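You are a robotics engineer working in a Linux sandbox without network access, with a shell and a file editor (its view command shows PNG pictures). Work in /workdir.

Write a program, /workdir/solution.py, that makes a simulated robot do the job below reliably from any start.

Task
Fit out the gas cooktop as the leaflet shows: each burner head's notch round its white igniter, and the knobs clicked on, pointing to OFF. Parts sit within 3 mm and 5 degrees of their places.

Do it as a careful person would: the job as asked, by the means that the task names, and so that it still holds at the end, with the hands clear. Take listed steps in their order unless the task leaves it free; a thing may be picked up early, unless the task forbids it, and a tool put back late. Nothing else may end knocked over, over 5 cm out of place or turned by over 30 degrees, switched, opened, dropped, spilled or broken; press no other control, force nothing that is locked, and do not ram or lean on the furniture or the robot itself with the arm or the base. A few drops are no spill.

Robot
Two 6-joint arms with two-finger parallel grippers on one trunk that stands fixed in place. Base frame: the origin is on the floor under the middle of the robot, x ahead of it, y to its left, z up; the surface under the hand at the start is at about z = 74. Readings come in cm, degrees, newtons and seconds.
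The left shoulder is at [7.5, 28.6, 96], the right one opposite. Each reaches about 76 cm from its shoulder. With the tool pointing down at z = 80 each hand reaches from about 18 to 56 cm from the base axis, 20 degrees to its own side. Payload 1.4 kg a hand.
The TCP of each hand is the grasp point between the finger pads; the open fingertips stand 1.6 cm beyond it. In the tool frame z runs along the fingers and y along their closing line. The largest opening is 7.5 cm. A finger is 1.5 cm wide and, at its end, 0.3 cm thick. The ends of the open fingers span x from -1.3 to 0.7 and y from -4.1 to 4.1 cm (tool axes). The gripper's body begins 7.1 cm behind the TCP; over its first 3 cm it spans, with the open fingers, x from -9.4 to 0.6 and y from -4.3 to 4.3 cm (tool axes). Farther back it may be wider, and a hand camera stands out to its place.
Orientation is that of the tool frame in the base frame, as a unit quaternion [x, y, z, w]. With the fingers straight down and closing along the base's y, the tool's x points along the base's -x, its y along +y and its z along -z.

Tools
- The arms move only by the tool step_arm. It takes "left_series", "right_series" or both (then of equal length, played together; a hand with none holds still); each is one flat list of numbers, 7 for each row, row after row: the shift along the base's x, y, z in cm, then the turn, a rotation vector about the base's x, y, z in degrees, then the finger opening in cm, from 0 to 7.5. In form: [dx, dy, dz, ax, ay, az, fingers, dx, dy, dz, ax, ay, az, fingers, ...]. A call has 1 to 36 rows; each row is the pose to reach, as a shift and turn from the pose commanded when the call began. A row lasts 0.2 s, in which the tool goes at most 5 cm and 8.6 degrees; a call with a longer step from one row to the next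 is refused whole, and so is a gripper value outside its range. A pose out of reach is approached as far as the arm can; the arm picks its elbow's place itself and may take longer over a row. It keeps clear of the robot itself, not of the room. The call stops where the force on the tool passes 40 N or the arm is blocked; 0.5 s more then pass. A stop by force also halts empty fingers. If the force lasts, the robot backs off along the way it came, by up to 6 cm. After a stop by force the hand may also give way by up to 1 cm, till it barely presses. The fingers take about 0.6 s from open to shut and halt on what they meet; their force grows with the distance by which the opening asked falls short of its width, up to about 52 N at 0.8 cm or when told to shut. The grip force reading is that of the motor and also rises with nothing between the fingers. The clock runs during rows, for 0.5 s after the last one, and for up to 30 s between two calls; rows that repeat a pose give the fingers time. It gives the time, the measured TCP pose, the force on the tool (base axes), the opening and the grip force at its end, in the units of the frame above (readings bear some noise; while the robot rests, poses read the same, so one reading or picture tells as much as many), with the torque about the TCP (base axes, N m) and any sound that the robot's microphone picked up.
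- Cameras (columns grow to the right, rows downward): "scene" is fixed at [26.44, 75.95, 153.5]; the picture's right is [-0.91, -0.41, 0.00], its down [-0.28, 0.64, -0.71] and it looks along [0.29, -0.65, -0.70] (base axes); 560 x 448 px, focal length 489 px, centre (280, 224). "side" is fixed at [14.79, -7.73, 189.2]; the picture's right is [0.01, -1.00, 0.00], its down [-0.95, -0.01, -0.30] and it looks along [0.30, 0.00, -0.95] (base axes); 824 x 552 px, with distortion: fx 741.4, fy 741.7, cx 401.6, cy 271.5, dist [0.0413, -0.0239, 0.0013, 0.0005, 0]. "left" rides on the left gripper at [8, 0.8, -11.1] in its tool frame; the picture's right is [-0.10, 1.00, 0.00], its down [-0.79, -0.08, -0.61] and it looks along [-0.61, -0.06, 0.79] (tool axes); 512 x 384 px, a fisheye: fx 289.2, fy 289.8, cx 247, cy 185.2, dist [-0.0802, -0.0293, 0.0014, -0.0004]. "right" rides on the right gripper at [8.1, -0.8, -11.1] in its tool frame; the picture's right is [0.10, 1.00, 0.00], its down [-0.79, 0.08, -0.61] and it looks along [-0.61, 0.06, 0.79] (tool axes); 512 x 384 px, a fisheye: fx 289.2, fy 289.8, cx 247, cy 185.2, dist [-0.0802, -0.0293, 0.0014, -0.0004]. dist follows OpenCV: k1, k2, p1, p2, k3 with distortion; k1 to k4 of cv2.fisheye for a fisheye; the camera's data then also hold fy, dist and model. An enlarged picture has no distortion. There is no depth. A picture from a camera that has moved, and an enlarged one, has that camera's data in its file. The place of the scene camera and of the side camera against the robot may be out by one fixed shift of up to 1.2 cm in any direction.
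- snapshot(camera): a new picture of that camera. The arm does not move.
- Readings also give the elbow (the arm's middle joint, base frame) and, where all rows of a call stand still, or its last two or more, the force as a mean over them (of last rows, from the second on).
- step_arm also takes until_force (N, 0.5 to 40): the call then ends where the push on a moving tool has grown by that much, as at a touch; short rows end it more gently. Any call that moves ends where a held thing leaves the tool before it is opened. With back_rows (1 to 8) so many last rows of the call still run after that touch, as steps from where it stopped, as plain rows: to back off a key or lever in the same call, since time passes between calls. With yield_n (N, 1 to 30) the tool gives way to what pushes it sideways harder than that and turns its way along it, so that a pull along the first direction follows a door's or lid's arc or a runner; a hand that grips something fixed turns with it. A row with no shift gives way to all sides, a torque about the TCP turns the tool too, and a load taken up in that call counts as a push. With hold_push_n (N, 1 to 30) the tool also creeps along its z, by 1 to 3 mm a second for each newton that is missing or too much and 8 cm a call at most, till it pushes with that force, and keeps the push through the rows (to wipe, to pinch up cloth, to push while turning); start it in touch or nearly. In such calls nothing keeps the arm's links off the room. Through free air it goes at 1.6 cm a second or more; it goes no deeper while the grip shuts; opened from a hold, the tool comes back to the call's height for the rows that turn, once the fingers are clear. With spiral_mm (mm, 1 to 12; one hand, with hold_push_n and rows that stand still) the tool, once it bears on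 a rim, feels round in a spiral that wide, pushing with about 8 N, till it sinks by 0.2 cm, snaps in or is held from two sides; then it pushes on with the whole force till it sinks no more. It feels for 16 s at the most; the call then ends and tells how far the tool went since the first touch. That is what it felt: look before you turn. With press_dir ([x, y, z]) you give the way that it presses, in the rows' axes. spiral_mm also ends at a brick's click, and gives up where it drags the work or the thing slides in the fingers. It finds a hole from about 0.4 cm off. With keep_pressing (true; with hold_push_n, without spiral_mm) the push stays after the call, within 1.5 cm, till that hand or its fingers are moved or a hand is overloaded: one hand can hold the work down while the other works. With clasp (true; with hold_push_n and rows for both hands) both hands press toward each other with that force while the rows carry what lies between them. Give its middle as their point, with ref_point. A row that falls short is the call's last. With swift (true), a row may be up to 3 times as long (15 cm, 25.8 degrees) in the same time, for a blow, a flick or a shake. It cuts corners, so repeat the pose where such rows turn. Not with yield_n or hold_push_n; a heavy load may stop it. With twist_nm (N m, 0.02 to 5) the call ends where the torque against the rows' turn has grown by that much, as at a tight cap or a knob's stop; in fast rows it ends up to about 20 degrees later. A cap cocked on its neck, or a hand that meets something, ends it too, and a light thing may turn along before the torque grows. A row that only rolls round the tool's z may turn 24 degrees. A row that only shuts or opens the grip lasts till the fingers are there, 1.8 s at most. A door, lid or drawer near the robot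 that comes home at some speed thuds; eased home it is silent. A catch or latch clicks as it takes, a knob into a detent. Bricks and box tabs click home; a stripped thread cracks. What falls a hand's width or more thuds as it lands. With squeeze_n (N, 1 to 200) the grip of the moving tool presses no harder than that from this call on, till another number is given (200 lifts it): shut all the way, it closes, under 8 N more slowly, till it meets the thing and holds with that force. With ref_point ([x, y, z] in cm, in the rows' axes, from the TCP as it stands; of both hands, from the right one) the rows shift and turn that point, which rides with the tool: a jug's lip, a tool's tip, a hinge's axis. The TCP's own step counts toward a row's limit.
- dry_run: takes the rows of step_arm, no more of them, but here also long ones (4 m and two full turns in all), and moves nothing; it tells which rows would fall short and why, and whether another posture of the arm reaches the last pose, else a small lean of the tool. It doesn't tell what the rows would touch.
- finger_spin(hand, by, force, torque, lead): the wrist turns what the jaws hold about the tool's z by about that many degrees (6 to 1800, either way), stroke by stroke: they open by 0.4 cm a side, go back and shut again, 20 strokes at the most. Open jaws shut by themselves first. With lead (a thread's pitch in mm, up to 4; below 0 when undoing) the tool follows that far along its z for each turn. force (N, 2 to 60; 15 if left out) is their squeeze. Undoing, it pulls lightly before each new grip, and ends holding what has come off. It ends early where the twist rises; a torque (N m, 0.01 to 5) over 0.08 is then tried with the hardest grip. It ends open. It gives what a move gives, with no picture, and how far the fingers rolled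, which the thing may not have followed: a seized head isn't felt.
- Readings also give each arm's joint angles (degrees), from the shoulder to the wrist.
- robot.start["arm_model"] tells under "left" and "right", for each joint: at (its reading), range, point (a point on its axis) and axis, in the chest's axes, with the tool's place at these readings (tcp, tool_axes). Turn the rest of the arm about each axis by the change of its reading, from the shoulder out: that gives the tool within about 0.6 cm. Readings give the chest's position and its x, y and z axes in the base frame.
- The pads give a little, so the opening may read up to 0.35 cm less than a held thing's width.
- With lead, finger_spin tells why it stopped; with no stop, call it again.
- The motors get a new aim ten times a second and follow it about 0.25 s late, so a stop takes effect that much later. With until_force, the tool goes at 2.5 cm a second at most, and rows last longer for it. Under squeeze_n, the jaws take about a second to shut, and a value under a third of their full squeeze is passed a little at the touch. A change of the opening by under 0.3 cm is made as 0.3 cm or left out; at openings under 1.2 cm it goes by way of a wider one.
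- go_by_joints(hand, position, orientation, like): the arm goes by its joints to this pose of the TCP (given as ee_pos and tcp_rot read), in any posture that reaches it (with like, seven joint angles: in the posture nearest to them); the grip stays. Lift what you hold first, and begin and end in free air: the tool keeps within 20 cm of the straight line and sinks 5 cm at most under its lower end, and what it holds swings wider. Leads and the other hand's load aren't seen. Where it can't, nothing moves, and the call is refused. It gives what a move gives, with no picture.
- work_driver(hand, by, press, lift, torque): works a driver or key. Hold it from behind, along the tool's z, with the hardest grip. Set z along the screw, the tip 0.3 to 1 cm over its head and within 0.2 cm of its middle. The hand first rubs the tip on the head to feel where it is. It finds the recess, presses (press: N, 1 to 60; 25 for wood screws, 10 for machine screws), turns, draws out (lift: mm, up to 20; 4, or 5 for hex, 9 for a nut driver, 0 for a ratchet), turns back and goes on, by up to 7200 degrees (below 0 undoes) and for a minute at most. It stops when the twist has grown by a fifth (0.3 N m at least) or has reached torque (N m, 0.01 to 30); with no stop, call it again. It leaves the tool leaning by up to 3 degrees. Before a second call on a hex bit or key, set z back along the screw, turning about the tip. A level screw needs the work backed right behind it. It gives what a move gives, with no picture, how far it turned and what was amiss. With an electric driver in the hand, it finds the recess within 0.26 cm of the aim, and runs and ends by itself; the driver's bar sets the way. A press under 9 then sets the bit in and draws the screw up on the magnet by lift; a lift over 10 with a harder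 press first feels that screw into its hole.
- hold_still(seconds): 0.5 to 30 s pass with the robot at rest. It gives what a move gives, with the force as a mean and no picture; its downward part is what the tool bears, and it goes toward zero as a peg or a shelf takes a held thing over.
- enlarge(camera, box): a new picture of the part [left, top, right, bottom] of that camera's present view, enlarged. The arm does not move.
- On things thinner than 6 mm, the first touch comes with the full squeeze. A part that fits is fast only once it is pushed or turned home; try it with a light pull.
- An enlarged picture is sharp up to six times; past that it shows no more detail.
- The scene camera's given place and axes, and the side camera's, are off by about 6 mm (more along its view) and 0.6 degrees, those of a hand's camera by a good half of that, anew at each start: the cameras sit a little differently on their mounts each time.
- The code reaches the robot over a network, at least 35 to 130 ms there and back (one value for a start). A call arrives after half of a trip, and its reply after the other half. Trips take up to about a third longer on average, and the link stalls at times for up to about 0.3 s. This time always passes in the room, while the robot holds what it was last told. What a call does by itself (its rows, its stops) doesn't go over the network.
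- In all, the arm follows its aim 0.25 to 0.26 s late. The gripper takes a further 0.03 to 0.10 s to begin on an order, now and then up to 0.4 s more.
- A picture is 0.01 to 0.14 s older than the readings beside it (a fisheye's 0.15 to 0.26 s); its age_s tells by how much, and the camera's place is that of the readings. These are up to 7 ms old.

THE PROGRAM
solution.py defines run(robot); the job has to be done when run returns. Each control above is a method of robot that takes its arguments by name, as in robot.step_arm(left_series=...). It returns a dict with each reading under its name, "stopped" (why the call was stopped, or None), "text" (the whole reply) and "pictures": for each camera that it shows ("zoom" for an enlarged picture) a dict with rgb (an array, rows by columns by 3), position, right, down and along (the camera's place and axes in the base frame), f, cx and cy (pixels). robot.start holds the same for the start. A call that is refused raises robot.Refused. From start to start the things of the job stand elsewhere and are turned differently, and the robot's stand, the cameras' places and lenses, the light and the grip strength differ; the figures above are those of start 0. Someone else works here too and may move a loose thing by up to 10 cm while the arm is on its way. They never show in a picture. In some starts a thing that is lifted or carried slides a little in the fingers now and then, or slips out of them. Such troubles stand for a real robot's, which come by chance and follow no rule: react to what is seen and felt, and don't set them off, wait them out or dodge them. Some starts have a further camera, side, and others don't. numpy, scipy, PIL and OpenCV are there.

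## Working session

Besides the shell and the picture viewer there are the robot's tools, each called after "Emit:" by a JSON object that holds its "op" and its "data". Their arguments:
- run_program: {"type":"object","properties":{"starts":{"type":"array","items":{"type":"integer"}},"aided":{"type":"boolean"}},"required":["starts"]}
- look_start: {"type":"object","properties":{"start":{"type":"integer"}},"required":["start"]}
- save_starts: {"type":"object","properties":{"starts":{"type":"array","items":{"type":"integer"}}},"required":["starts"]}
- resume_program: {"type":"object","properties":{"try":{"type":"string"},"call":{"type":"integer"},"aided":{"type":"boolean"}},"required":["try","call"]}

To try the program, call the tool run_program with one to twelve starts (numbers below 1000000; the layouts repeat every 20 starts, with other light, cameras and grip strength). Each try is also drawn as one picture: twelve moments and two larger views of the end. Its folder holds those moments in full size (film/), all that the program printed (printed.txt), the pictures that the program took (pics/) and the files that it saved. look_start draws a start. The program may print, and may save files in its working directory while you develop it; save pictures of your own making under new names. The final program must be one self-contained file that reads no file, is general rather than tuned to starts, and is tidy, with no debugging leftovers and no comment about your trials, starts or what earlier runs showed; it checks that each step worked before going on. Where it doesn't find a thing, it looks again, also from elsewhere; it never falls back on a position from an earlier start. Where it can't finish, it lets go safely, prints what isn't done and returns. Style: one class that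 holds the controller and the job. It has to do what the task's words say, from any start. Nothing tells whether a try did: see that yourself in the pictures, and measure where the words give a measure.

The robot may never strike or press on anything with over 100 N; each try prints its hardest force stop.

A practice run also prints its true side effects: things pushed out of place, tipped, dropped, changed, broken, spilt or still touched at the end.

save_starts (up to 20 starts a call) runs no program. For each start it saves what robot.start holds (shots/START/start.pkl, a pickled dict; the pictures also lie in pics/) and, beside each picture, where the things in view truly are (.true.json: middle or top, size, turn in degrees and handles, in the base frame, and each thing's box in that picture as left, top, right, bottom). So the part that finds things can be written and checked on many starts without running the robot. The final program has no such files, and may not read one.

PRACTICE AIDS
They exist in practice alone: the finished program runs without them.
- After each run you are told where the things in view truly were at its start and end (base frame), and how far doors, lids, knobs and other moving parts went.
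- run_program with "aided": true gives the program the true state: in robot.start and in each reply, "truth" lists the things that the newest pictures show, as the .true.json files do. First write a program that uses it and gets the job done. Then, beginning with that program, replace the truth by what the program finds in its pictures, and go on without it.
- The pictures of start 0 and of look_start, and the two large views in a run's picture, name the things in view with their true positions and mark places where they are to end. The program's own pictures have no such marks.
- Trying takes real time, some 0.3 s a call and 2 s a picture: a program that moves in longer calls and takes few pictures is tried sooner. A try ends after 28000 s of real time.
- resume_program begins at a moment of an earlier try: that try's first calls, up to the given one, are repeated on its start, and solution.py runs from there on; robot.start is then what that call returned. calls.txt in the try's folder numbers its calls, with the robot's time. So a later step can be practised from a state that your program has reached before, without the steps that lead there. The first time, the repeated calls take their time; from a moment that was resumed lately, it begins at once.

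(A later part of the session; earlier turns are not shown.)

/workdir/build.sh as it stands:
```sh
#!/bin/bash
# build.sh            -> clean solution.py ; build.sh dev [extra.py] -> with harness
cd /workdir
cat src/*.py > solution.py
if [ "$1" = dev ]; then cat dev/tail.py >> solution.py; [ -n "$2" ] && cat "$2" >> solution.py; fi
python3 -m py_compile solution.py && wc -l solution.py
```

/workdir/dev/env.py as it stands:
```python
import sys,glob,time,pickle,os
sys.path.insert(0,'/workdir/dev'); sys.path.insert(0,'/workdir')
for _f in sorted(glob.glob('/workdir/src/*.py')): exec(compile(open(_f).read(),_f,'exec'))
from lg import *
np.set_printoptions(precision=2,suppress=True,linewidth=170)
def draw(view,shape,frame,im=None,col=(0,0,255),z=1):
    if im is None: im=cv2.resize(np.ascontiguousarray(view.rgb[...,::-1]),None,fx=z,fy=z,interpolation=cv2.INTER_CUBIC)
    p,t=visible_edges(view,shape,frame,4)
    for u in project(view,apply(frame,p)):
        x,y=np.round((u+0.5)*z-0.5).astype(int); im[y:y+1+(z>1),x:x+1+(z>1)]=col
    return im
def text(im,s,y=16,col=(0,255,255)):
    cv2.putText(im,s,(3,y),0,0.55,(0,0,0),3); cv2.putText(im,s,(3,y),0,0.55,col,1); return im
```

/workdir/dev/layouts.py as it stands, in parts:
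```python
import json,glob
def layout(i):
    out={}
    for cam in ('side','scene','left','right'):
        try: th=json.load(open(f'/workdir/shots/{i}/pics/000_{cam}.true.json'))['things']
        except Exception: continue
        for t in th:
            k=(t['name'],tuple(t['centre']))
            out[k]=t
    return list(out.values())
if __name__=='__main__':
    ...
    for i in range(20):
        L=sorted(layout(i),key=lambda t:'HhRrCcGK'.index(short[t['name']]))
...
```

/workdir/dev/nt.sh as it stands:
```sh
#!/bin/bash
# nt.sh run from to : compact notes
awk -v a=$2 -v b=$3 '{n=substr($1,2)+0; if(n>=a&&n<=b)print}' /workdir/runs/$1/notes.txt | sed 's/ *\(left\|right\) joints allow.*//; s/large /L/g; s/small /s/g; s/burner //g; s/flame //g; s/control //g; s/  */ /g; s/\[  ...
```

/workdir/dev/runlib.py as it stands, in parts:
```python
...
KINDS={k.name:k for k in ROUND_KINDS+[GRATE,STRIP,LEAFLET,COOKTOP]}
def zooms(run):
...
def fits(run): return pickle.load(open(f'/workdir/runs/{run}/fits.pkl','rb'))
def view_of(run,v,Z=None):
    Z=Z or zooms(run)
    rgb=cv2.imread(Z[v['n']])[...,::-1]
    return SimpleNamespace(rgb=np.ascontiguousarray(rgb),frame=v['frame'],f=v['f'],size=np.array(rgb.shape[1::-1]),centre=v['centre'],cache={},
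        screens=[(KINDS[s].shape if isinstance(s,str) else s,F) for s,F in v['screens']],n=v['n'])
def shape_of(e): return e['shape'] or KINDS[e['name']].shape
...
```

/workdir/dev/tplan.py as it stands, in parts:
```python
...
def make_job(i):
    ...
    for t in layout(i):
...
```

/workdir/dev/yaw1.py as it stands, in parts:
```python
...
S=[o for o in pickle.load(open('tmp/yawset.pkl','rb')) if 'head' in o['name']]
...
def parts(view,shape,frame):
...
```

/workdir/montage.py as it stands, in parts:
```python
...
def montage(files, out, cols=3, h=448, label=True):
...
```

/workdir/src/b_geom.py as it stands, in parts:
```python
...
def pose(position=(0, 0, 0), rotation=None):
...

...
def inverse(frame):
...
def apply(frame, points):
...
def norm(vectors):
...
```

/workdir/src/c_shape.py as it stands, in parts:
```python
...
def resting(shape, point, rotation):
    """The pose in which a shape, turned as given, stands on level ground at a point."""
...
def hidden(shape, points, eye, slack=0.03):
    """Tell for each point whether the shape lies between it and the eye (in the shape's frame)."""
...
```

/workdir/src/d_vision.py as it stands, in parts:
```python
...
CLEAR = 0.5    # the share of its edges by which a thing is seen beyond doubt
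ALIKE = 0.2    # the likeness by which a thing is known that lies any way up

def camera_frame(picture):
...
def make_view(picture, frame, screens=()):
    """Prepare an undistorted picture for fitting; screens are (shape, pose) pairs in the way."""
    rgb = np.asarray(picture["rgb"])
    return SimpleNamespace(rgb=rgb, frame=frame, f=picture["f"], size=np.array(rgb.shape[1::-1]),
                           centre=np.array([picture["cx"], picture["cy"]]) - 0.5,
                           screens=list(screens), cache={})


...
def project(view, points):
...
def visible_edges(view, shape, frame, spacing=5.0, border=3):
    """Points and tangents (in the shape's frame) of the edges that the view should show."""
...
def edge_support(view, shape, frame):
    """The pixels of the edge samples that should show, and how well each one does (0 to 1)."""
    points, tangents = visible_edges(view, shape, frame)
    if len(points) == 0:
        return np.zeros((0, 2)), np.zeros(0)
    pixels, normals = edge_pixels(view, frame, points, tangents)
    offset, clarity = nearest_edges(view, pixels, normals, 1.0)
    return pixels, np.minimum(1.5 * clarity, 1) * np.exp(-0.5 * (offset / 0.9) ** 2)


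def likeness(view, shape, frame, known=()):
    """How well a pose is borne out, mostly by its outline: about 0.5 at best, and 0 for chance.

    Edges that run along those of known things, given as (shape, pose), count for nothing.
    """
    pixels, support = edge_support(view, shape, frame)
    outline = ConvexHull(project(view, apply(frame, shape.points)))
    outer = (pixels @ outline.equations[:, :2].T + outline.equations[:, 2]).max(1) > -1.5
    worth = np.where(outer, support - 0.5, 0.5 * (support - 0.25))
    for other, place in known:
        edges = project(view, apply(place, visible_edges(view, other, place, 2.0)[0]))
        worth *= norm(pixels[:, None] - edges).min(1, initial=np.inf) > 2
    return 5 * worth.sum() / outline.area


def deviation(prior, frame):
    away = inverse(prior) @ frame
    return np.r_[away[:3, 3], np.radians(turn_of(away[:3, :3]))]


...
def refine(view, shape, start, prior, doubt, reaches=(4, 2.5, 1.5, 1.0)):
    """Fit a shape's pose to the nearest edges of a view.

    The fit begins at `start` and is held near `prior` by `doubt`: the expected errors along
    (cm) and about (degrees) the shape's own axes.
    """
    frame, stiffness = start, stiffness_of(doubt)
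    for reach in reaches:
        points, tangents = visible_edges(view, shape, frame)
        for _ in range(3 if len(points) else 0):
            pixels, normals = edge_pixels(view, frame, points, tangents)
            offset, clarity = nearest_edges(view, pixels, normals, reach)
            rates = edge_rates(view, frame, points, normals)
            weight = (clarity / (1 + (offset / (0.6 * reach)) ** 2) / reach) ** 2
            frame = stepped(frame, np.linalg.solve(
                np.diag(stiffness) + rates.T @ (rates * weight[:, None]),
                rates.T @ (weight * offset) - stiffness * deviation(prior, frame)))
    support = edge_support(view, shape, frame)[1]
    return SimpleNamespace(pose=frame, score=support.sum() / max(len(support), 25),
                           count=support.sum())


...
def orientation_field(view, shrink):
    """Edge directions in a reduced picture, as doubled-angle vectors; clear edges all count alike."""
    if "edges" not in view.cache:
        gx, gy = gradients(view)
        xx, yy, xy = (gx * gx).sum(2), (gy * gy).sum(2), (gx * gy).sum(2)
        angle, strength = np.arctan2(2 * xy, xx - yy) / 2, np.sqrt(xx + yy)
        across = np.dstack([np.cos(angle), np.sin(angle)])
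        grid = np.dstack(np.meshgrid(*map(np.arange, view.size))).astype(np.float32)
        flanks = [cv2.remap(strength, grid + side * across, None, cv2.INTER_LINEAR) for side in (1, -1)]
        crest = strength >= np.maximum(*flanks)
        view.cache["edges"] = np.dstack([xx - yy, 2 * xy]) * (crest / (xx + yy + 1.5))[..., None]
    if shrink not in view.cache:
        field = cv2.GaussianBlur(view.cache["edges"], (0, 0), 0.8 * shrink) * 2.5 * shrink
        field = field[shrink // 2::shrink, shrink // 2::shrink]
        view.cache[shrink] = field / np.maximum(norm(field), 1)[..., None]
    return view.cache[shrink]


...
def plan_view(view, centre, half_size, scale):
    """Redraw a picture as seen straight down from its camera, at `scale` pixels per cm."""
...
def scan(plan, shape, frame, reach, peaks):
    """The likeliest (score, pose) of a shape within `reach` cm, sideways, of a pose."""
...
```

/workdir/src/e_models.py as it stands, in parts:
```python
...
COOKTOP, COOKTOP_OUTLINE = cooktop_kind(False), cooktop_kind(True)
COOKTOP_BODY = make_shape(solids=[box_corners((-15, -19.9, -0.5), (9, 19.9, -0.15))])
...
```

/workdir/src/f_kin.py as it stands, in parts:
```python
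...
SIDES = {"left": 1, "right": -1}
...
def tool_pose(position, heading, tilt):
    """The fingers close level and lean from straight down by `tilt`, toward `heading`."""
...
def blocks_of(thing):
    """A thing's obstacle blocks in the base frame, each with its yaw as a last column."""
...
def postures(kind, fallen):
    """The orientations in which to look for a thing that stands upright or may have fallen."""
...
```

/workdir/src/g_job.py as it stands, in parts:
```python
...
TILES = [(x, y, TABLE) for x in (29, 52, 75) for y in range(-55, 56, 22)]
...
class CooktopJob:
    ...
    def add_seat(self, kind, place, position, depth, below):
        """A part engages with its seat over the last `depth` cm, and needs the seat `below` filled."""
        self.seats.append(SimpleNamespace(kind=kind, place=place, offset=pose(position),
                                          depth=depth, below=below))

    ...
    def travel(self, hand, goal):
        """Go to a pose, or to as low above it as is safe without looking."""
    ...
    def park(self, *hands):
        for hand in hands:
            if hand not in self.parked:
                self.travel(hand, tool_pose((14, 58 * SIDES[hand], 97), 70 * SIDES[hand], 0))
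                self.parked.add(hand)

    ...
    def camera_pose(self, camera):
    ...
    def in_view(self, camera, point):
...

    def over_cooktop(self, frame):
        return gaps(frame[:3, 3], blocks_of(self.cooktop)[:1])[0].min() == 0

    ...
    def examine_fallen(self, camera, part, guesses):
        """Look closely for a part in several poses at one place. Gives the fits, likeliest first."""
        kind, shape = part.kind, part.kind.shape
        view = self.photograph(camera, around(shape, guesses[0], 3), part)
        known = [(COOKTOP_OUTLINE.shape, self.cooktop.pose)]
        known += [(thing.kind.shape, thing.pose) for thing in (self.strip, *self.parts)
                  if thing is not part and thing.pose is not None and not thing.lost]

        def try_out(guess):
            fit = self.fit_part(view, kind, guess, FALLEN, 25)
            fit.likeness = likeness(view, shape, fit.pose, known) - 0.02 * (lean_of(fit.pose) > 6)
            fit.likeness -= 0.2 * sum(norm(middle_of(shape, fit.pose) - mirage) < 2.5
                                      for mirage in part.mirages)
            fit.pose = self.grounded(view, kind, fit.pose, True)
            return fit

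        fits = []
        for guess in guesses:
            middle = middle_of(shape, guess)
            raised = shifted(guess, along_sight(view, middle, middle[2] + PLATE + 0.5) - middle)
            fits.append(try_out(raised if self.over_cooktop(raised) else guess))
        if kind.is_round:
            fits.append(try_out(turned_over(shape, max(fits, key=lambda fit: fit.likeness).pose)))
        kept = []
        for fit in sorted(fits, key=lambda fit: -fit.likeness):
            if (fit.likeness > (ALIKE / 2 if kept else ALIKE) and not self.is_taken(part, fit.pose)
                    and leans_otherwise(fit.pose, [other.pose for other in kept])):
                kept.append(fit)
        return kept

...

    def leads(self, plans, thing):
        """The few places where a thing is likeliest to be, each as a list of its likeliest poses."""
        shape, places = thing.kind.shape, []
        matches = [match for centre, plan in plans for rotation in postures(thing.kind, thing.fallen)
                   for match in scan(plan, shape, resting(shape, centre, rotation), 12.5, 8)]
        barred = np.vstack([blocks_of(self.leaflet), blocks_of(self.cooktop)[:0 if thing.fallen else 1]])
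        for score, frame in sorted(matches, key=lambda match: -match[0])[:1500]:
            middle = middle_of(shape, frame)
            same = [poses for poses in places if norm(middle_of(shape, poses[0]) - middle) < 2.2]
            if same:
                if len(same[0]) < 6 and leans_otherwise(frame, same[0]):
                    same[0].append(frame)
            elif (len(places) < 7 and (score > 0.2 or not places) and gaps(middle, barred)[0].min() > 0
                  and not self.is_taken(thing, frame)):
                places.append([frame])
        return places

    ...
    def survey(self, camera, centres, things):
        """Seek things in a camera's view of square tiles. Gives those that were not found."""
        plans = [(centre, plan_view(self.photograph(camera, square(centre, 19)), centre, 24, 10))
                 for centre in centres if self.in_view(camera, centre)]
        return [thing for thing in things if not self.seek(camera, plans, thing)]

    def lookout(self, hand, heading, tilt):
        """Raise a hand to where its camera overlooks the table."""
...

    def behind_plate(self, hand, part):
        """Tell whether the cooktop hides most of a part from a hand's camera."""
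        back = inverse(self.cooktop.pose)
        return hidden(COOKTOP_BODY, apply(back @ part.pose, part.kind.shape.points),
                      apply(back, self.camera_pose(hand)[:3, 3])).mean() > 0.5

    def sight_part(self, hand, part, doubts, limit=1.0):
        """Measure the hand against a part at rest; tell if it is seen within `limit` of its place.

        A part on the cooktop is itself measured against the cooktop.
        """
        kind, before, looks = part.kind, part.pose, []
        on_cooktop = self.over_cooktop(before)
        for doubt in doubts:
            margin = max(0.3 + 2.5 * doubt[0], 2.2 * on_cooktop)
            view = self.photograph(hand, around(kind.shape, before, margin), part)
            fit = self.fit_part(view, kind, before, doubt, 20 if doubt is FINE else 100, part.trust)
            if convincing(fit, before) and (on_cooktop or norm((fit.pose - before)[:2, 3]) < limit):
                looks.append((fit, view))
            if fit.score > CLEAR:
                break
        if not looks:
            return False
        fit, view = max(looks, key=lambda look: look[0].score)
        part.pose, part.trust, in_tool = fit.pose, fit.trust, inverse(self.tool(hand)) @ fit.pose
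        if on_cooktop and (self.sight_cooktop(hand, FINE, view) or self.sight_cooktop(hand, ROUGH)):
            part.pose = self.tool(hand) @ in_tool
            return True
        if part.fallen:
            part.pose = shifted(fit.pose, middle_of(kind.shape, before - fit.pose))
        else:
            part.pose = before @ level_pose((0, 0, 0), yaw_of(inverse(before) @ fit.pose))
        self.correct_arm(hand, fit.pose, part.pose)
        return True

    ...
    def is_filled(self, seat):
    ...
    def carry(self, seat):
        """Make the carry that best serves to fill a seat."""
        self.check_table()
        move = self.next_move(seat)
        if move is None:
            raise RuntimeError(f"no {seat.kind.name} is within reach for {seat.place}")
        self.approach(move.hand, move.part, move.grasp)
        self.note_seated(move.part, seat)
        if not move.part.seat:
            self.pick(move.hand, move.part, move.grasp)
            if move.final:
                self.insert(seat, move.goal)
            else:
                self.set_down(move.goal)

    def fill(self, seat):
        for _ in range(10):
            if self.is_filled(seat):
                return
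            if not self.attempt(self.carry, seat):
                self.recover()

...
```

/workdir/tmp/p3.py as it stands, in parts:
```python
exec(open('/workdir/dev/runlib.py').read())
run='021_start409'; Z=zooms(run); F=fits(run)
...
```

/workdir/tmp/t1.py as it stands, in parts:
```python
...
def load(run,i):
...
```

View /workdir/tmp/a.png

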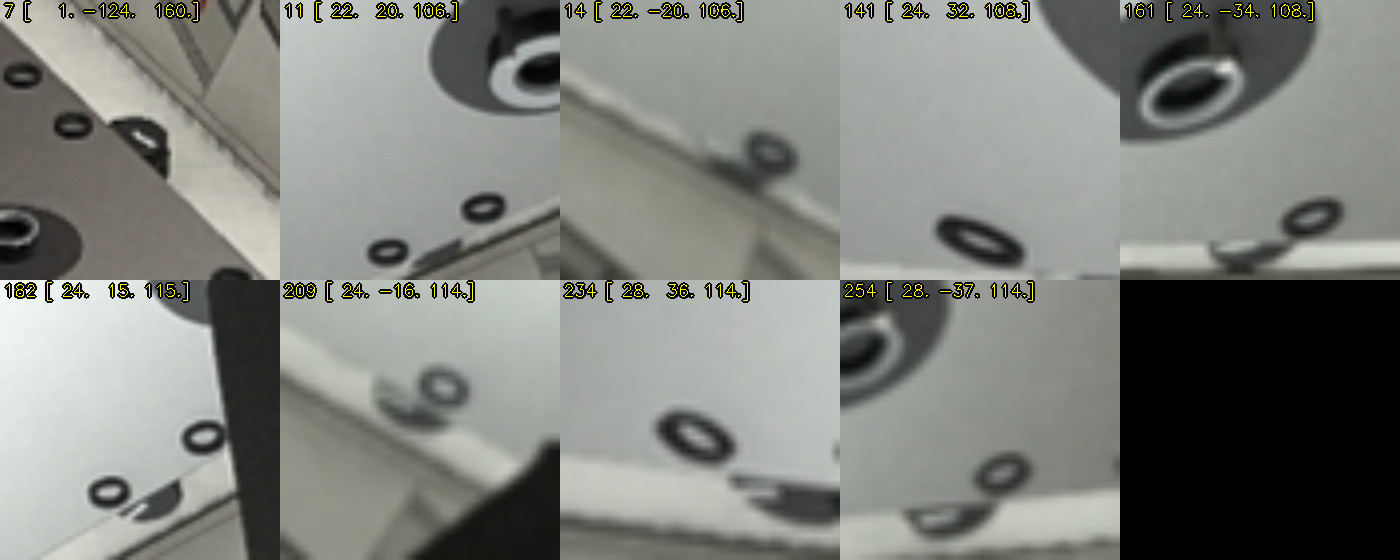

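```bash
cd /workdir && cp -r src tmp/src_021 && python3 - <<'EOF'
import re
p='src/d_vision.py'; s=open(p).read()
a=s.index('def likeness('); b=s.index('def deviation(')
s=s[:a]+'''def known_edges(view, known):
    """A mask of where the view shows the edges of known things, given as (shape, pose)."""
    mask = np.zeros(view.size[::-1], np.uint8)
    for shape, frame in known:
        pixels = project(view, apply(frame, visible_edges(view, shape, frame, 2.0)[0]))
        mask[tuple(np.round(pixels.T[::-1]).astype(int))] = 1
    return cv2.dilate(mask, np.ones((5, 5), np.uint8)) > 0


def likeness(view, shape, frame):
    """How well a pose is borne out: 0 for chance and about 1 at best.

    The outline has to show all round, and the edges within it tell which way up the shape lies.
    Edges of the things that the view knows count for nothing.
    """
    pixels, support = edge_support(view, shape, frame)
    fresh = ~view.known[tuple(np.round(pixels.T[::-1]).astype(int))]
    outline = ConvexHull(project(view, apply(frame, shape.points)))
    beyond = pixels @ outline.equations[:, :2].T + outline.equations[:, 2]
    inside = beyond.max(1) < -1.5
    sectors = np.floor(np.arctan2(*outline.equations[:, :2].T) * 6 / np.pi)[beyond.argmax(1)]
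    outer = sum(np.mean(((support - 0.4) * fresh)[~inside & (sectors == sector)])
                for sector in np.unique(sectors[~inside])) / 12
    inner = np.sum((support - 0.25) * fresh * inside) / max(inside.sum(), outline.area / 10)
    return min(outer + inner, 5 * outer)


'''+s[b:]
s=s.replace('''                           screens=list(screens), cache={})''','''                           screens=list(screens), known=np.zeros(rgb.shape[:2], bool), cache={})''')
s=s.replace("ALIKE = 0.2 ","ALIKE = 0.3 ")
s=s.replace('''        crest = strength >= np.maximum(*flanks)
''','''        crest = (strength >= np.maximum(*flanks)) & ~view.known
''')
open(p,'w').write(s)
p='dev/runlib.py'; s=open(p).read()
s=s.replace("cache={},\n","cache={},known=np.zeros(rgb.shape[:2],bool),\n"); open(p,'w').write(s)
EOF
cat > tmp/l4.py <<'EOF'
exec(open('/workdir/dev/runlib.py').read())
O=[o for o in pickle.load(open('tmp/fallen_feat.pkl','rb')) if o['feat']]
Zs={};cur=None
for o in O:
    run,e=o['run'],o['e']; Z=Zs.setdefault(run,None) or zooms(run); Zs[run]=Z
    if cur is None or cur[0]!=(run,e['n']):
        cur=(run,e['n']),view_of(run,e['views'][0],Z); cur[1].known=known_edges(cur[1],[(COOKTOP_OUTLINE.shape,o['cook'])])
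    o['L']=likeness(cur[1],KINDS[e['name']].shape,e['fit'].pose)
    o['true']=o['d']<1.5 and abs(min(o['lean'],180-o['lean']) -min(o['tl'],180-o['tl']) if 'ring' in o['e']['name'] else o['lean']-o['tl'])<12
G={}
for o in O: G.setdefault((o['run'],o['e']['n']),[]).append(o)
s=[]
for k,g in G.items():
    t=[o['L'] for o in g if o['true']]; w=[o['L'] for o in g if not o['true']]
    if t: s.append(f"{g[0]['e']['name'][-5:]} {max(t):.2f}/{max(w+[-1]):.2f}")
print(', '.join(s))
fl=[max(g,key=lambda o:o['L']) for g in G.values() if all(o['d']>2 for o in g)]
for b in sorted(fl,key=lambda o:-o['L'])[:10]: print(b['run'][-3:],b['e']['n'],b['e']['name'][:18],f"l{b['lean']:.0f} {b['L']:.2f}",b['e']['fit'].pose[:3,3].round())
EOF
python3 tmp/l4.py
```

```text
 head 0.96/0.64,  head 0.87/0.59, r cap 0.91/0.33, grate 0.63/-1.00,  knob 0.72/0.31,  knob 0.34/0.03,  knob 0.87/0.38,  head 0.50/0.29,  knob 0.61/0.23,  head 0.85/0.44,  head 0.78/0.27,  head 0.85/0.54,  head 0.82/-0.04, r cap 0.89/0.54, r cap 1.03/0.46, grate 0.95/-1.00,  knob 1.01/0.35,  ring 0.78/0.49,  ring 0.84/0.51, r cap 0.87/0.17, r cap 1.02/0.38,  knob 0.98/0.20,  knob 0.99/0.32,  knob 1.08/0.37,  head 0.93/0.44,  head 0.78/0.38, r cap 1.13/0.33, r cap 0.99/0.38, r cap 0.80/0.06
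414 174 large burner head l148 0.60 [58. 27. 77.]
414 645 large burner head l124 0.51 [38. 25. 77.]
414 193 large burner head l125 0.50 [39. 27. 77.]
414 658 large burner head l124 0.49 [38. 27. 77.]
414 175 large burner head l125 0.48 [39. 28. 77.]
414 831 control knob l89 0.47 [33. 97. 76.]
414 624 large burner head l90 0.44 [28. 58. 77.]
414 226 large burner head l54 0.42 [37. 26. 76.]
414 312 large burner head l90 0.42 [28. 59. 77.]
409 405 large burner head l41 0.42 [ 59. -27.  75.]
```

```bash
cd /workdir && python3 - <<'EOF'
p='src/d_vision.py'; s=open(p).read()
s=s.replace('''    """The pixels of the edge samples that should show, and how well each one does (0 to 1)."""
    points, tangents = visible_edges(view, shape, frame)
    if len(points) == 0:
        return np.zeros((0, 2)), np.zeros(0)
''','''    """Pixels and normals of the edge samples that should show, and how well each does (0 to 1)."""
    points, tangents = visible_edges(view, shape, frame)
    if len(points) == 0:
        return np.zeros((0, 2)), np.zeros((0, 2)), np.zeros(0)
''')
s=s.replace("    return pixels, np.minimum(1.5 * clarity, 1) * np.exp(-0.5 * (offset / 0.9) ** 2)","    return pixels, normals, np.minimum(1.5 * clarity, 1) * np.exp(-0.5 * (offset / 0.9) ** 2)")
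s=s.replace("support = edge_support(view, shape, frame)[1]","support = edge_support(view, shape, frame)[2]")
s=s.replace("    pixels, support = edge_support(view, shape, frame)\n","    pixels, normals, support = edge_support(view, shape, frame)\n")
s=s.replace('''    sectors = np.floor(np.arctan2(*outline.equations[:, :2].T) * 6 / np.pi)[beyond.argmax(1)]
''','''    outward = np.sign(np.sum(normals * outline.equations[beyond.argmax(1), :2], 1))
    sectors = np.floor(np.arctan2(*normals.T * outward) * 6 / np.pi)
''')
open(p,'w').write(s)
EOF
grep -n edge_support src/*.py dev/*.py | grep -v "^src/d_v"; python3 tmp/l4.py
```

```text
 head 1.00/0.65,  head 0.88/0.65, r cap 0.91/0.38, grate 0.58/-1.00,  knob 0.75/0.31,  knob 0.34/0.03,  knob 0.91/0.36,  head 0.62/0.29,  knob 0.62/0.23,  head 0.84/0.46,  head 0.77/0.22,  head 0.87/0.53,  head 0.83/-0.04, r cap 0.90/0.53, r cap 1.03/0.44, grate 0.85/-1.00,  knob 1.01/0.36,  ring 0.89/0.49,  ring 0.84/0.53, r cap 0.88/0.17, r cap 1.03/0.38,  knob 0.98/0.20,  knob 0.96/0.31,  knob 1.08/0.37,  head 0.93/0.44,  head 0.85/0.44, r cap 1.13/0.29, r cap 0.98/0.38, r cap 0.85/0.09
409 500 large burner head l177 0.30 [ 53. -38.  77.]
409 438 large burner head l177 0.29 [ 53. -38.  77.]
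409 478 large burner head l177 0.27 [ 53. -38.  77.]
409 456 large burner head l91 0.24 [ 52. -39.  77.]
409 404 large burner head l8 0.20 [ 52. -39.  74.]
409 420 large burner head l179 0.16 [ 53. -38.  77.]
414 736 control knob l90 0.16 [30. 68. 76.]
409 866 large burner head l93 0.10 [80. 15. 76.]
409 401 large burner head l64 0.10 [ 41. -23.  76.]
409 672 control knob l90 0.09 [34. 71. 77.]
```

```bash
cd /workdir && python3 - <<'EOF'
p='src/g_job.py'; s=open(p).read()
s=s.replace('''self.travel(hand, tool_pose((14, 58 * SIDES[hand], 97), 70 * SIDES[hand], 0))''','''self.travel(hand, tool_pose((-4, 60 * SIDES[hand], 94), 108 * SIDES[hand], 0))''')
s=s.replace('''        known = [(COOKTOP_OUTLINE.shape, self.cooktop.pose)]
        known += [(thing.kind.shape, thing.pose) for thing in (self.strip, *self.parts)
                  if thing is not part and thing.pose is not None and not thing.lost]

''','''        view.known = known_edges(view, self.known_shapes([part]))

''')
s=s.replace("likeness(view, shape, fit.pose, known) - 0.02 *","likeness(view, shape, fit.pose) - 0.03 *")
s=s.replace("fit.likeness -= 0.2 * sum(","fit.likeness -= 0.25 * sum(")
s=s.replace('''    def over_cooktop(self, frame):''','''    def known_shapes(self, sought):
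        """The shapes and poses of the things whose places are beyond doubt."""
        return [(COOKTOP_OUTLINE.shape, self.cooktop.pose)] + [
            (thing.kind.shape, thing.pose) for thing in (self.strip, *self.parts)
            if thing.pose is not None and not thing.lost and all(thing is not other for other in sought)]

    def over_cooktop(self, frame):''')
a=s.index("    def leads(self"); b=s.index("        barred = np.vstack([blocks_of(self.leaflet)")
s=s[:a]+'''    def leads(self, plans, thing):
        """The few places where a thing is likeliest to be, each as a list of its likeliest poses.

        Less is asked of a match where the plate hides a share of the thing.
        """
        shape, matches, places = thing.kind.shape, [], []
        for (centre, plan), rotation in itertools.product(plans, postures(thing.kind, thing.fallen)):
            for score, frame in scan(plan, shape, resting(shape, centre, rotation), 12.5, 8):
                share = self.hidden_by_plate(plan.frame, apply(frame, shape.points[::5]))
                matches.append((score / (1 - 0.7 * share * (share < 0.85)), frame))
'''+s[b:]
s=s.replace('''                 for centre in centres if self.in_view(camera, centre)]
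''','''                 for centre in centres if self.in_view(camera, centre)]
        for _, plan in plans:
            plan.known = known_edges(plan, self.known_shapes(things))
''')
a=s.index("    def behind_plate("); b=s.index("    def sight_part(")
s=s[:a]+'''    def hidden_by_plate(self, camera_pose, points):
        """The share of some points that the cooktop hides from a camera."""
        back = inverse(self.cooktop.pose)
        return hidden(COOKTOP_BODY, apply(back, points), apply(back, camera_pose[:3, 3])).mean()

    def behind_plate(self, hand, part):
        points = apply(part.pose, part.kind.shape.points)
        return self.hidden_by_plate(self.camera_pose(hand), points) > 0.5

'''+s[b:]
open(p,'w').write(s)
EOF
cat dev/tplan.py | head -40; dev/nt.sh 021_start409 14 60 140 | grep -v ' find \| yaw ' | head -40
```

```text
exec(open('/workdir/dev/env.py').read())
from layouts import layout
def hob_of(i,st):
    # cooktop and leaflet from the raw start pictures
    fn=f'/workdir/tmp/hobs_{i}.pkl'
    if os.path.exists(fn): return pickle.load(open(fn,'rb'))
    res=[];lv=[]
    for cam in('side','scene'):
        p=dict(st['pictures'][cam])
        if 'dist' in p:
            K=np.array([[p['f'],0,p['cx']],[0,p['fy'],p['cy']],[0,0,1]]); p['rgb']=cv2.undistort(p['rgb'],K,np.array(p['dist']))
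        v=make_view(p,camera_frame(p)); c=np.array([60,0,TABLE+PLATE]); pl=plan_view(v,c,42,7)
        m=max(scan(pl,COOKTOP_OUTLINE.shape,level_pose(c,0),20,1),key=lambda m:m[0])
        f=find(v,COOKTOP_OUTLINE.shape,m[1],[1,1,1.0,.5,.5,1],20); res.append((f.score,f.pose,v))
    H=max(res,key=lambda r:r[0]+(0.2 if r is res[0] else 0))[1]; H=level_pose((*H[:2,3],77.4),0)
    for sc,P,v in res:
        v.frame=H@inverse(P)@v.frame
        f=find(v,LEAFLET.shape,H@pose((13,0,-PLATE)),[2.5,2,.1,.3,.5,5],80); lv.append(f)
    f=max(lv,key=lambda f:f.score); print('   leaflet',[round(f.score,2) for f in lv],(f.pose-H)[:3,3],round(yaw_of(f.pose)))
    pickle.dump((H,f.pose),open(fn,'wb')); return H,f.pose
def make_job(i):
    st=pickle.load(open(f'/workdir/shots/{i}/start.pkl','rb'))
    j=CooktopJob(SimpleNamespace(start=st,Refused=KeyError)); j.cooktop.pose,j.leaflet.pose=hob_of(i,st); j.cooktop.pose[2,3]=TABLE+PLATE; j.strip.pose=j.cooktop.pose@pose((-12,31.5,-PLATE))
    for t in layout(i):
        p=next(p for p in j.parts if p.kind.name==t['name'] and p.pose is None); p.pose=level_pose((*t['centre'][:2],74),t['yaw']+90)
    return j
def desc(F): return f"({F[0,3]:.0f},{F[1,3]:.0f} h{np.degrees(np.arctan2(-F[0,1],F[1,1])):.0f} t{180-lean_of(F):.0f})"
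if __name__=='__main__':
  for i in map(int,sys.argv[1:]):
    j=make_job(i); t=time.time(); out=[]
    for seat in j.seats:
        for k in range(5):
            m=j.next_move(seat)
            if m is None: out.append(f'{seat.kind.name}: IMPOSSIBLE'); break
            out.append(f"{m.part.kind.name[:1]+m.part.kind.name.split()[-1][0].upper()}:{m.hand[0]}{m.cost:.0f}t{180-lean_of(m.grasp):.0f}z{m.grasp[2,3]:.0f}"+('' if m.final else f'>({m.goal[0,3]:.0f},{m.goal[1,3]:.0f})'))
            m.part.pose=m.goal
            if m.final: m.part.seat=seat; break
            m.part.set_downs+=1
    print(i,j.cooktop.pose[:2,3].round(),f'{time.time()-t:.0f}s',' '.join(out),flush=True)
[14] err [0.2 -0.2 -0.39] [-3.69 -0.79 1.69]
[14] -> True
[14] search [11]
[14] travel right T(14.00,-58.00,97.00 h-70.0 t0.0)
[15] ~r n25 d[-18.34 -46.07 -6.56] r113.7 got[-18.18 -45.77 -6.59] F[0.1 1.2 0.7] w7.5/0.1 
[15] survey scene [18] [11]
[34] examine scene wooden strip (45.24,24.85,74.00 y0.0 l0.0) -> ('(45.35,24.90,74.00 y0.1 l0.0)', np.float64(0.88), '')
[34] FOUND scene wooden strip (45.35,24.90,74.00 y0.1 l0.0) 
[35] examine scene Lhead (39.25,-44.35,74.00 y0.0 l0.0) -> None
[36] examine scene Lhead (45.69,-55.79,74.00 y0.0 l0.0) -> None
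[37] examine scene Lhead (52.59,-38.32,74.00 y0.0 l0.0) -> None
[38] examine scene Lhead (67.51,36.55,74.00 y0.0 l0.0) -> None
[39] examine scene Lhead (73.03,-45.73,74.00 y0.0 l0.0) -> None
[40] examine scene Lhead (77.37,-52.44,74.00 y0.0 l0.0) -> None
[41] examine scene Lhead (68.10,-47.90,74.00 y0.0 l0.0) -> None
[42] examine scene shead (45.69,-55.59,74.00 y0.0 l0.0) -> None
[43] examine scene shead (39.38,-44.04,74.00 y0.0 l0.0) -> None
[44] examine scene shead (51.41,-39.11,74.00 y0.0 l0.0) -> None
[45] examine scene shead (76.58,39.31,74.00 y0.0 l0.0) -> None
[46] examine scene shead (63.96,33.00,74.00 y0.0 l0.0) -> None
[47] examine scene shead (74.41,-49.48,74.00 y0.0 l0.0) -> None
[48] examine scene shead (16.97,42.27,74.00 y0.0 l0.0) -> None
[49] examine scene Lring (39.49,-43.49,74.00 y0.0 l0.0) -> None
[50] examine scene Lring (52.79,-37.96,74.00 y0.0 l0.0) -> None
[51] examine scene Lring (45.85,-55.20,74.00 y0.0 l0.0) -> None
[52] examine scene Lring (67.66,37.76,74.00 y0.0 l0.0) -> None
[53] examine scene Lring (69.04,39.55,74.00 y0.0 l0.0) -> None
[54] examine scene Lring (64.11,32.01,74.00 y0.0 l0.0) -> None
[55] examine scene Lring (72.62,-45.47,74.00 y0.0 l0.0) -> None
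[56] examine scene sring (46.24,-54.80,74.00 y0.0 l0.0) -> ('(46.30,-54.85,74.00 y0.0 l0.0)', np.float64(0.86), 'truth[-0. -0.55 0.05] y-53 
[56] FOUND scene sring (46.30,-54.85,74.00 y0.0 l0.0) truth[-0. -0.55 0.05] y-53 l0
[57] examine scene Lcap (52.99,-37.76,74.00 y0.0 l0.0) -> ('(53.06,-37.68,74.00 y0.0 l0.0)', np.float64(0.91), 'truth[0.04 -0.52 0. ] y-21 l
[57] FOUND scene Lcap (53.06,-37.68,74.00 y0.0 l0.0) truth[0.04 -0.52 0. ] y-21 l0
[58] examine scene scap (39.50,-43.49,74.00 y0.0 l0.0) -> ('(39.63,-43.56,74.00 y0.0 l0.0)', np.float64(0.89), 'truth[-0.03 -0.54 -0. ] y-72
[58] FOUND scene scap (39.63,-43.56,74.00 y0.0 l0.0) truth[-0.03 -0.54 -0. ] y-72 l0
[59] examine scene grate (75.19,-49.20,74.00 y24.0 l0.0) -> ('(75.10,-49.12,74.00 y25.2 l0.0)', np.float64(0.86), 'truth[-0.1 -0.58 0.06] y-
[59] FOUND scene grate (75.10,-49.12,74.00 y25.2 l0.0) truth[-0.1 -0.58 0.06] y-65 l0
[60] examine scene grate (69.78,32.81,74.00 y54.0 l0.0) -> ('(69.87,32.84,74.00 y51.9 l0.0)', np.float64(0.78), 'truth[0.13 -0.54 0.05] y52 
[60] FOUND scene grate (69.87,32.84,74.00 y51.9 l0.0) truth[0.13 -0.54 0.05] y52 l0
```

```bash
cd /workdir && cat > tmp/p4.py <<'EOF'
exec(open('/workdir/dev/tplan.py').read().split("if __name__")[0]); exec(open('/workdir/dev/runlib.py').read())
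import json
run='021_start409'; Z=zooms(run); F=fits(run); S=pickle.load(open(f'runs/{run}/state.pkl','rb'))
j=make_job(9); j.cooktop.pose,j.leaflet.pose=S['cooktop'],S['leaflet']
def pic(n):
    J=json.load(open(Z[n][:-4]+'.json')); J['rgb']=cv2.imread(Z[n])[...,::-1].copy(); return J
e=[e for e in F if e['n']==34][0]; fix=e['views'][0]['frame']@inverse(camera_frame(pic(34)))
for p in j.parts: p.pose=None
j.strip.pose=None
plans=[]
for c,n in zip(TILES,range(16,34)):
    J=pic(n); pl=plan_view(make_view(J,fix@camera_frame(J)),c,24,10); plans.append((c,pl))
    pl.known=known_edges(pl,j.known_shapes([]))
k=j.parts[-1]
for k.fallen in(False,True):
    t=time.time(); L=j.leads(plans,k); print([(l[0][:2,3].round().tolist(),len(l)) for l in L],time.time()-t)
EOF
python3 tmp/p4.py
```

```text
[([46.0, -55.0], 1), ([39.0, -44.0], 1), ([52.0, -38.0], 1), ([72.0, -57.0], 1), ([80.0, 18.0], 1), ([45.0, -57.0], 1), ([44.0, 19.0], 1)] 1.2236371040344238
[([27.0, 47.0], 3), ([28.0, 45.0], 2), ([26.0, 57.0], 2), ([27.0, 52.0], 2), ([41.0, 21.0], 5), ([27.0, 50.0], 2), ([45.0, -56.0], 6)] 10.304054021835327
```

```bash
cd /workdir && cat >> tmp/p4.py <<'EOF'
ims=[]
for c,pl in plans:
    if abs(c[0]-68)<12.5 and abs(c[1]+9.7)<12.5:
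        sh=k.kind.shape
        print(c,[(round(s,2),f[:2,3].round().tolist(),round(j.hidden_by_plate(pl.frame,apply(f,sh.points[::5])),2)) for s,f in scan(pl,sh,pose(c),12.5,8)])
        im=draw(pl,sh,pose((68.2,-9.3,74))); ims.append(im)
        f=orientation_field(pl,2); ims.append(cv2.resize(cv2.cvtColor((norm(f)*255).astype(np.uint8),8),(480,480)))
montage(ims,'tmp/a.png',2,480)
EOF
sed -i 's/^for k.fallen in(False,True)/for k.fallen in()/' tmp/p4.py; python3 tmp/p4.py
```

```text
(75, -11, 74.0) [(0.41, [80.0, -8.0], np.float64(0.0)), (0.33, [80.0, -9.0], np.float64(0.0)), (0.33, [80.0, -19.0], np.float64(0.0)), (0.31, [82.0, -17.0], np.float64(0.0)), (0.3, [81.0, -18.0], np.float64(0.0)), (0.27, [82.0, -12.0], np.float64(0.0)), (0.27, [81.0, -13.0], np.float64(0.0)), (0.26, [79.0, -21.0], np.float64(0.0))]
```

View /workdir/tmp/a.png

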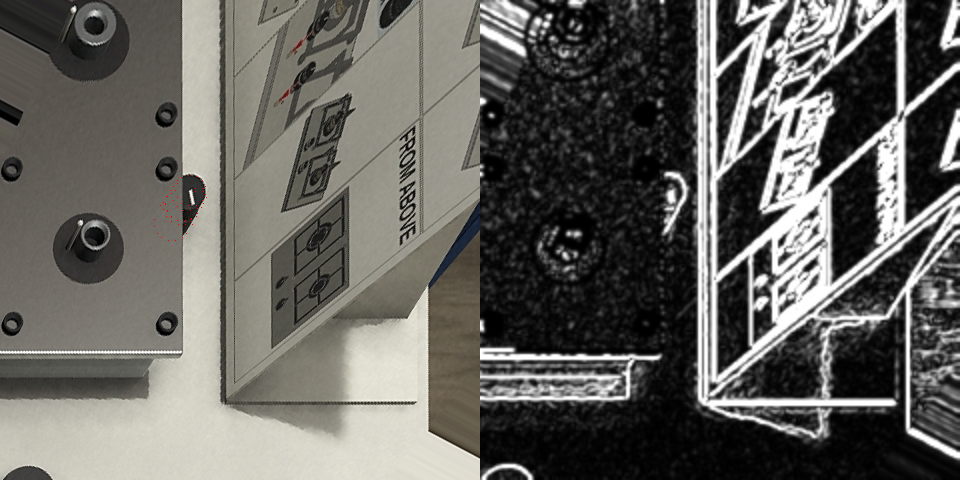

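```bash
cd /workdir && python3 - <<'EOF'
p='src/d_vision.py'; s=open(p).read()
a=s.index('def known_edges('); b=s.index('def likeness(')
s=s[:a]+'''def known_edges(view, things, sheet):
    """A mask of where the view shows the edges of known things, or the print on a sheet."""
    mask = np.zeros(view.size[::-1], np.uint8)
    corners = project(view, apply(sheet.pose, sheet.kind.shape.lines[:4, 0]))
    cv2.fillConvexPoly(mask, np.clip(corners, -1e4, 1e4).astype(np.int32), 1)
    for thing in things:
        points = visible_edges(view, thing.kind.shape, thing.pose, 2.0)[0]
        mask[tuple(np.round(project(view, apply(thing.pose, points)).T[::-1]).astype(int))] = 1
    return cv2.dilate(mask, np.ones((5, 5), np.uint8)) > 0


'''+s[b:]
s=s.replace("ALIKE = 0.3 ","ALIKE = 0.33")
open(p,'w').write(s)
p='src/g_job.py'; s=open(p).read()
a=s.index("    def known_shapes("); b=s.index("    def over_cooktop(")
s=s[:a]+'''    def mark_known(self, view, sought):
        """Note in a view which of its edges belong to things whose places are beyond doubt."""
        things = [thing for thing in (self.strip, *self.parts) if thing.pose is not None
                  and not thing.lost and all(thing is not other for other in sought)]
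        cooktop = SimpleNamespace(kind=COOKTOP_OUTLINE, pose=self.cooktop.pose)
        view.known = known_edges(view, [cooktop, *things], self.leaflet)

'''+s[b:]
s=s.replace("        view.known = known_edges(view, self.known_shapes([part]))\n","        self.mark_known(view, [part])\n")
s=s.replace("            plan.known = known_edges(plan, self.known_shapes(things))\n","            self.mark_known(plan, things)\n")
open(p,'w').write(s)
EOF
sed -i 's/pl.known=known_edges(pl,j.known_shapes(\[\]))/j.mark_known(pl,[])/; s/^for k.fallen in()/for k.fallen in(False,)/' tmp/p4.py; python3 tmp/p4.py
```

```text
[([46.0, -55.0], 1), ([39.0, -44.0], 1), ([68.0, -9.0], 1), ([52.0, -38.0], 1), ([72.0, -57.0], 1), ([45.0, -57.0], 1), ([44.0, 19.0], 1)] 1.0066559314727783
(75, -11, 74.0) [(0.25, [68.0, -9.0], np.float64(0.5)), (0.15, [67.0, -11.0], np.float64(0.67)), (0.12, [83.0, -20.0], np.float64(0.0)), (0.11, [70.0, -12.0], np.float64(0.0)), (0.11, [69.0, -13.0], np.float64(0.12)), (0.11, [82.0, -22.0], np.float64(0.0)), (0.1, [85.0, -19.0], np.float64(0.0)), (0.1, [63.0, -23.0], np.float64(0.88))]
```

```bash
cd /workdir && python3 - <<'EOF'
p='src/g_job.py'; s=open(p).read()
s=s.replace('''                                          depth=depth, below=below))''','''                                          depth=depth, below=below, dead_ends=0))''')
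s=s.replace('''        if move is None:
            raise RuntimeError(f"no {seat''','''        if move is None:
            seat.dead_ends += 1
            raise RuntimeError(f"no {seat''')
s=s.replace('''        for _ in range(10):
            if self.is_filled(seat):
                return
''','''        seat.dead_ends = 0
        for _ in range(12):
            if self.is_filled(seat) or seat.dead_ends == 3:
                return
''')
open(p,'w').write(s)
EOF
./build.sh dev && python3 -c "import ast;ast.parse(open('solution.py').read())"
```

```text
2182 solution.py
```

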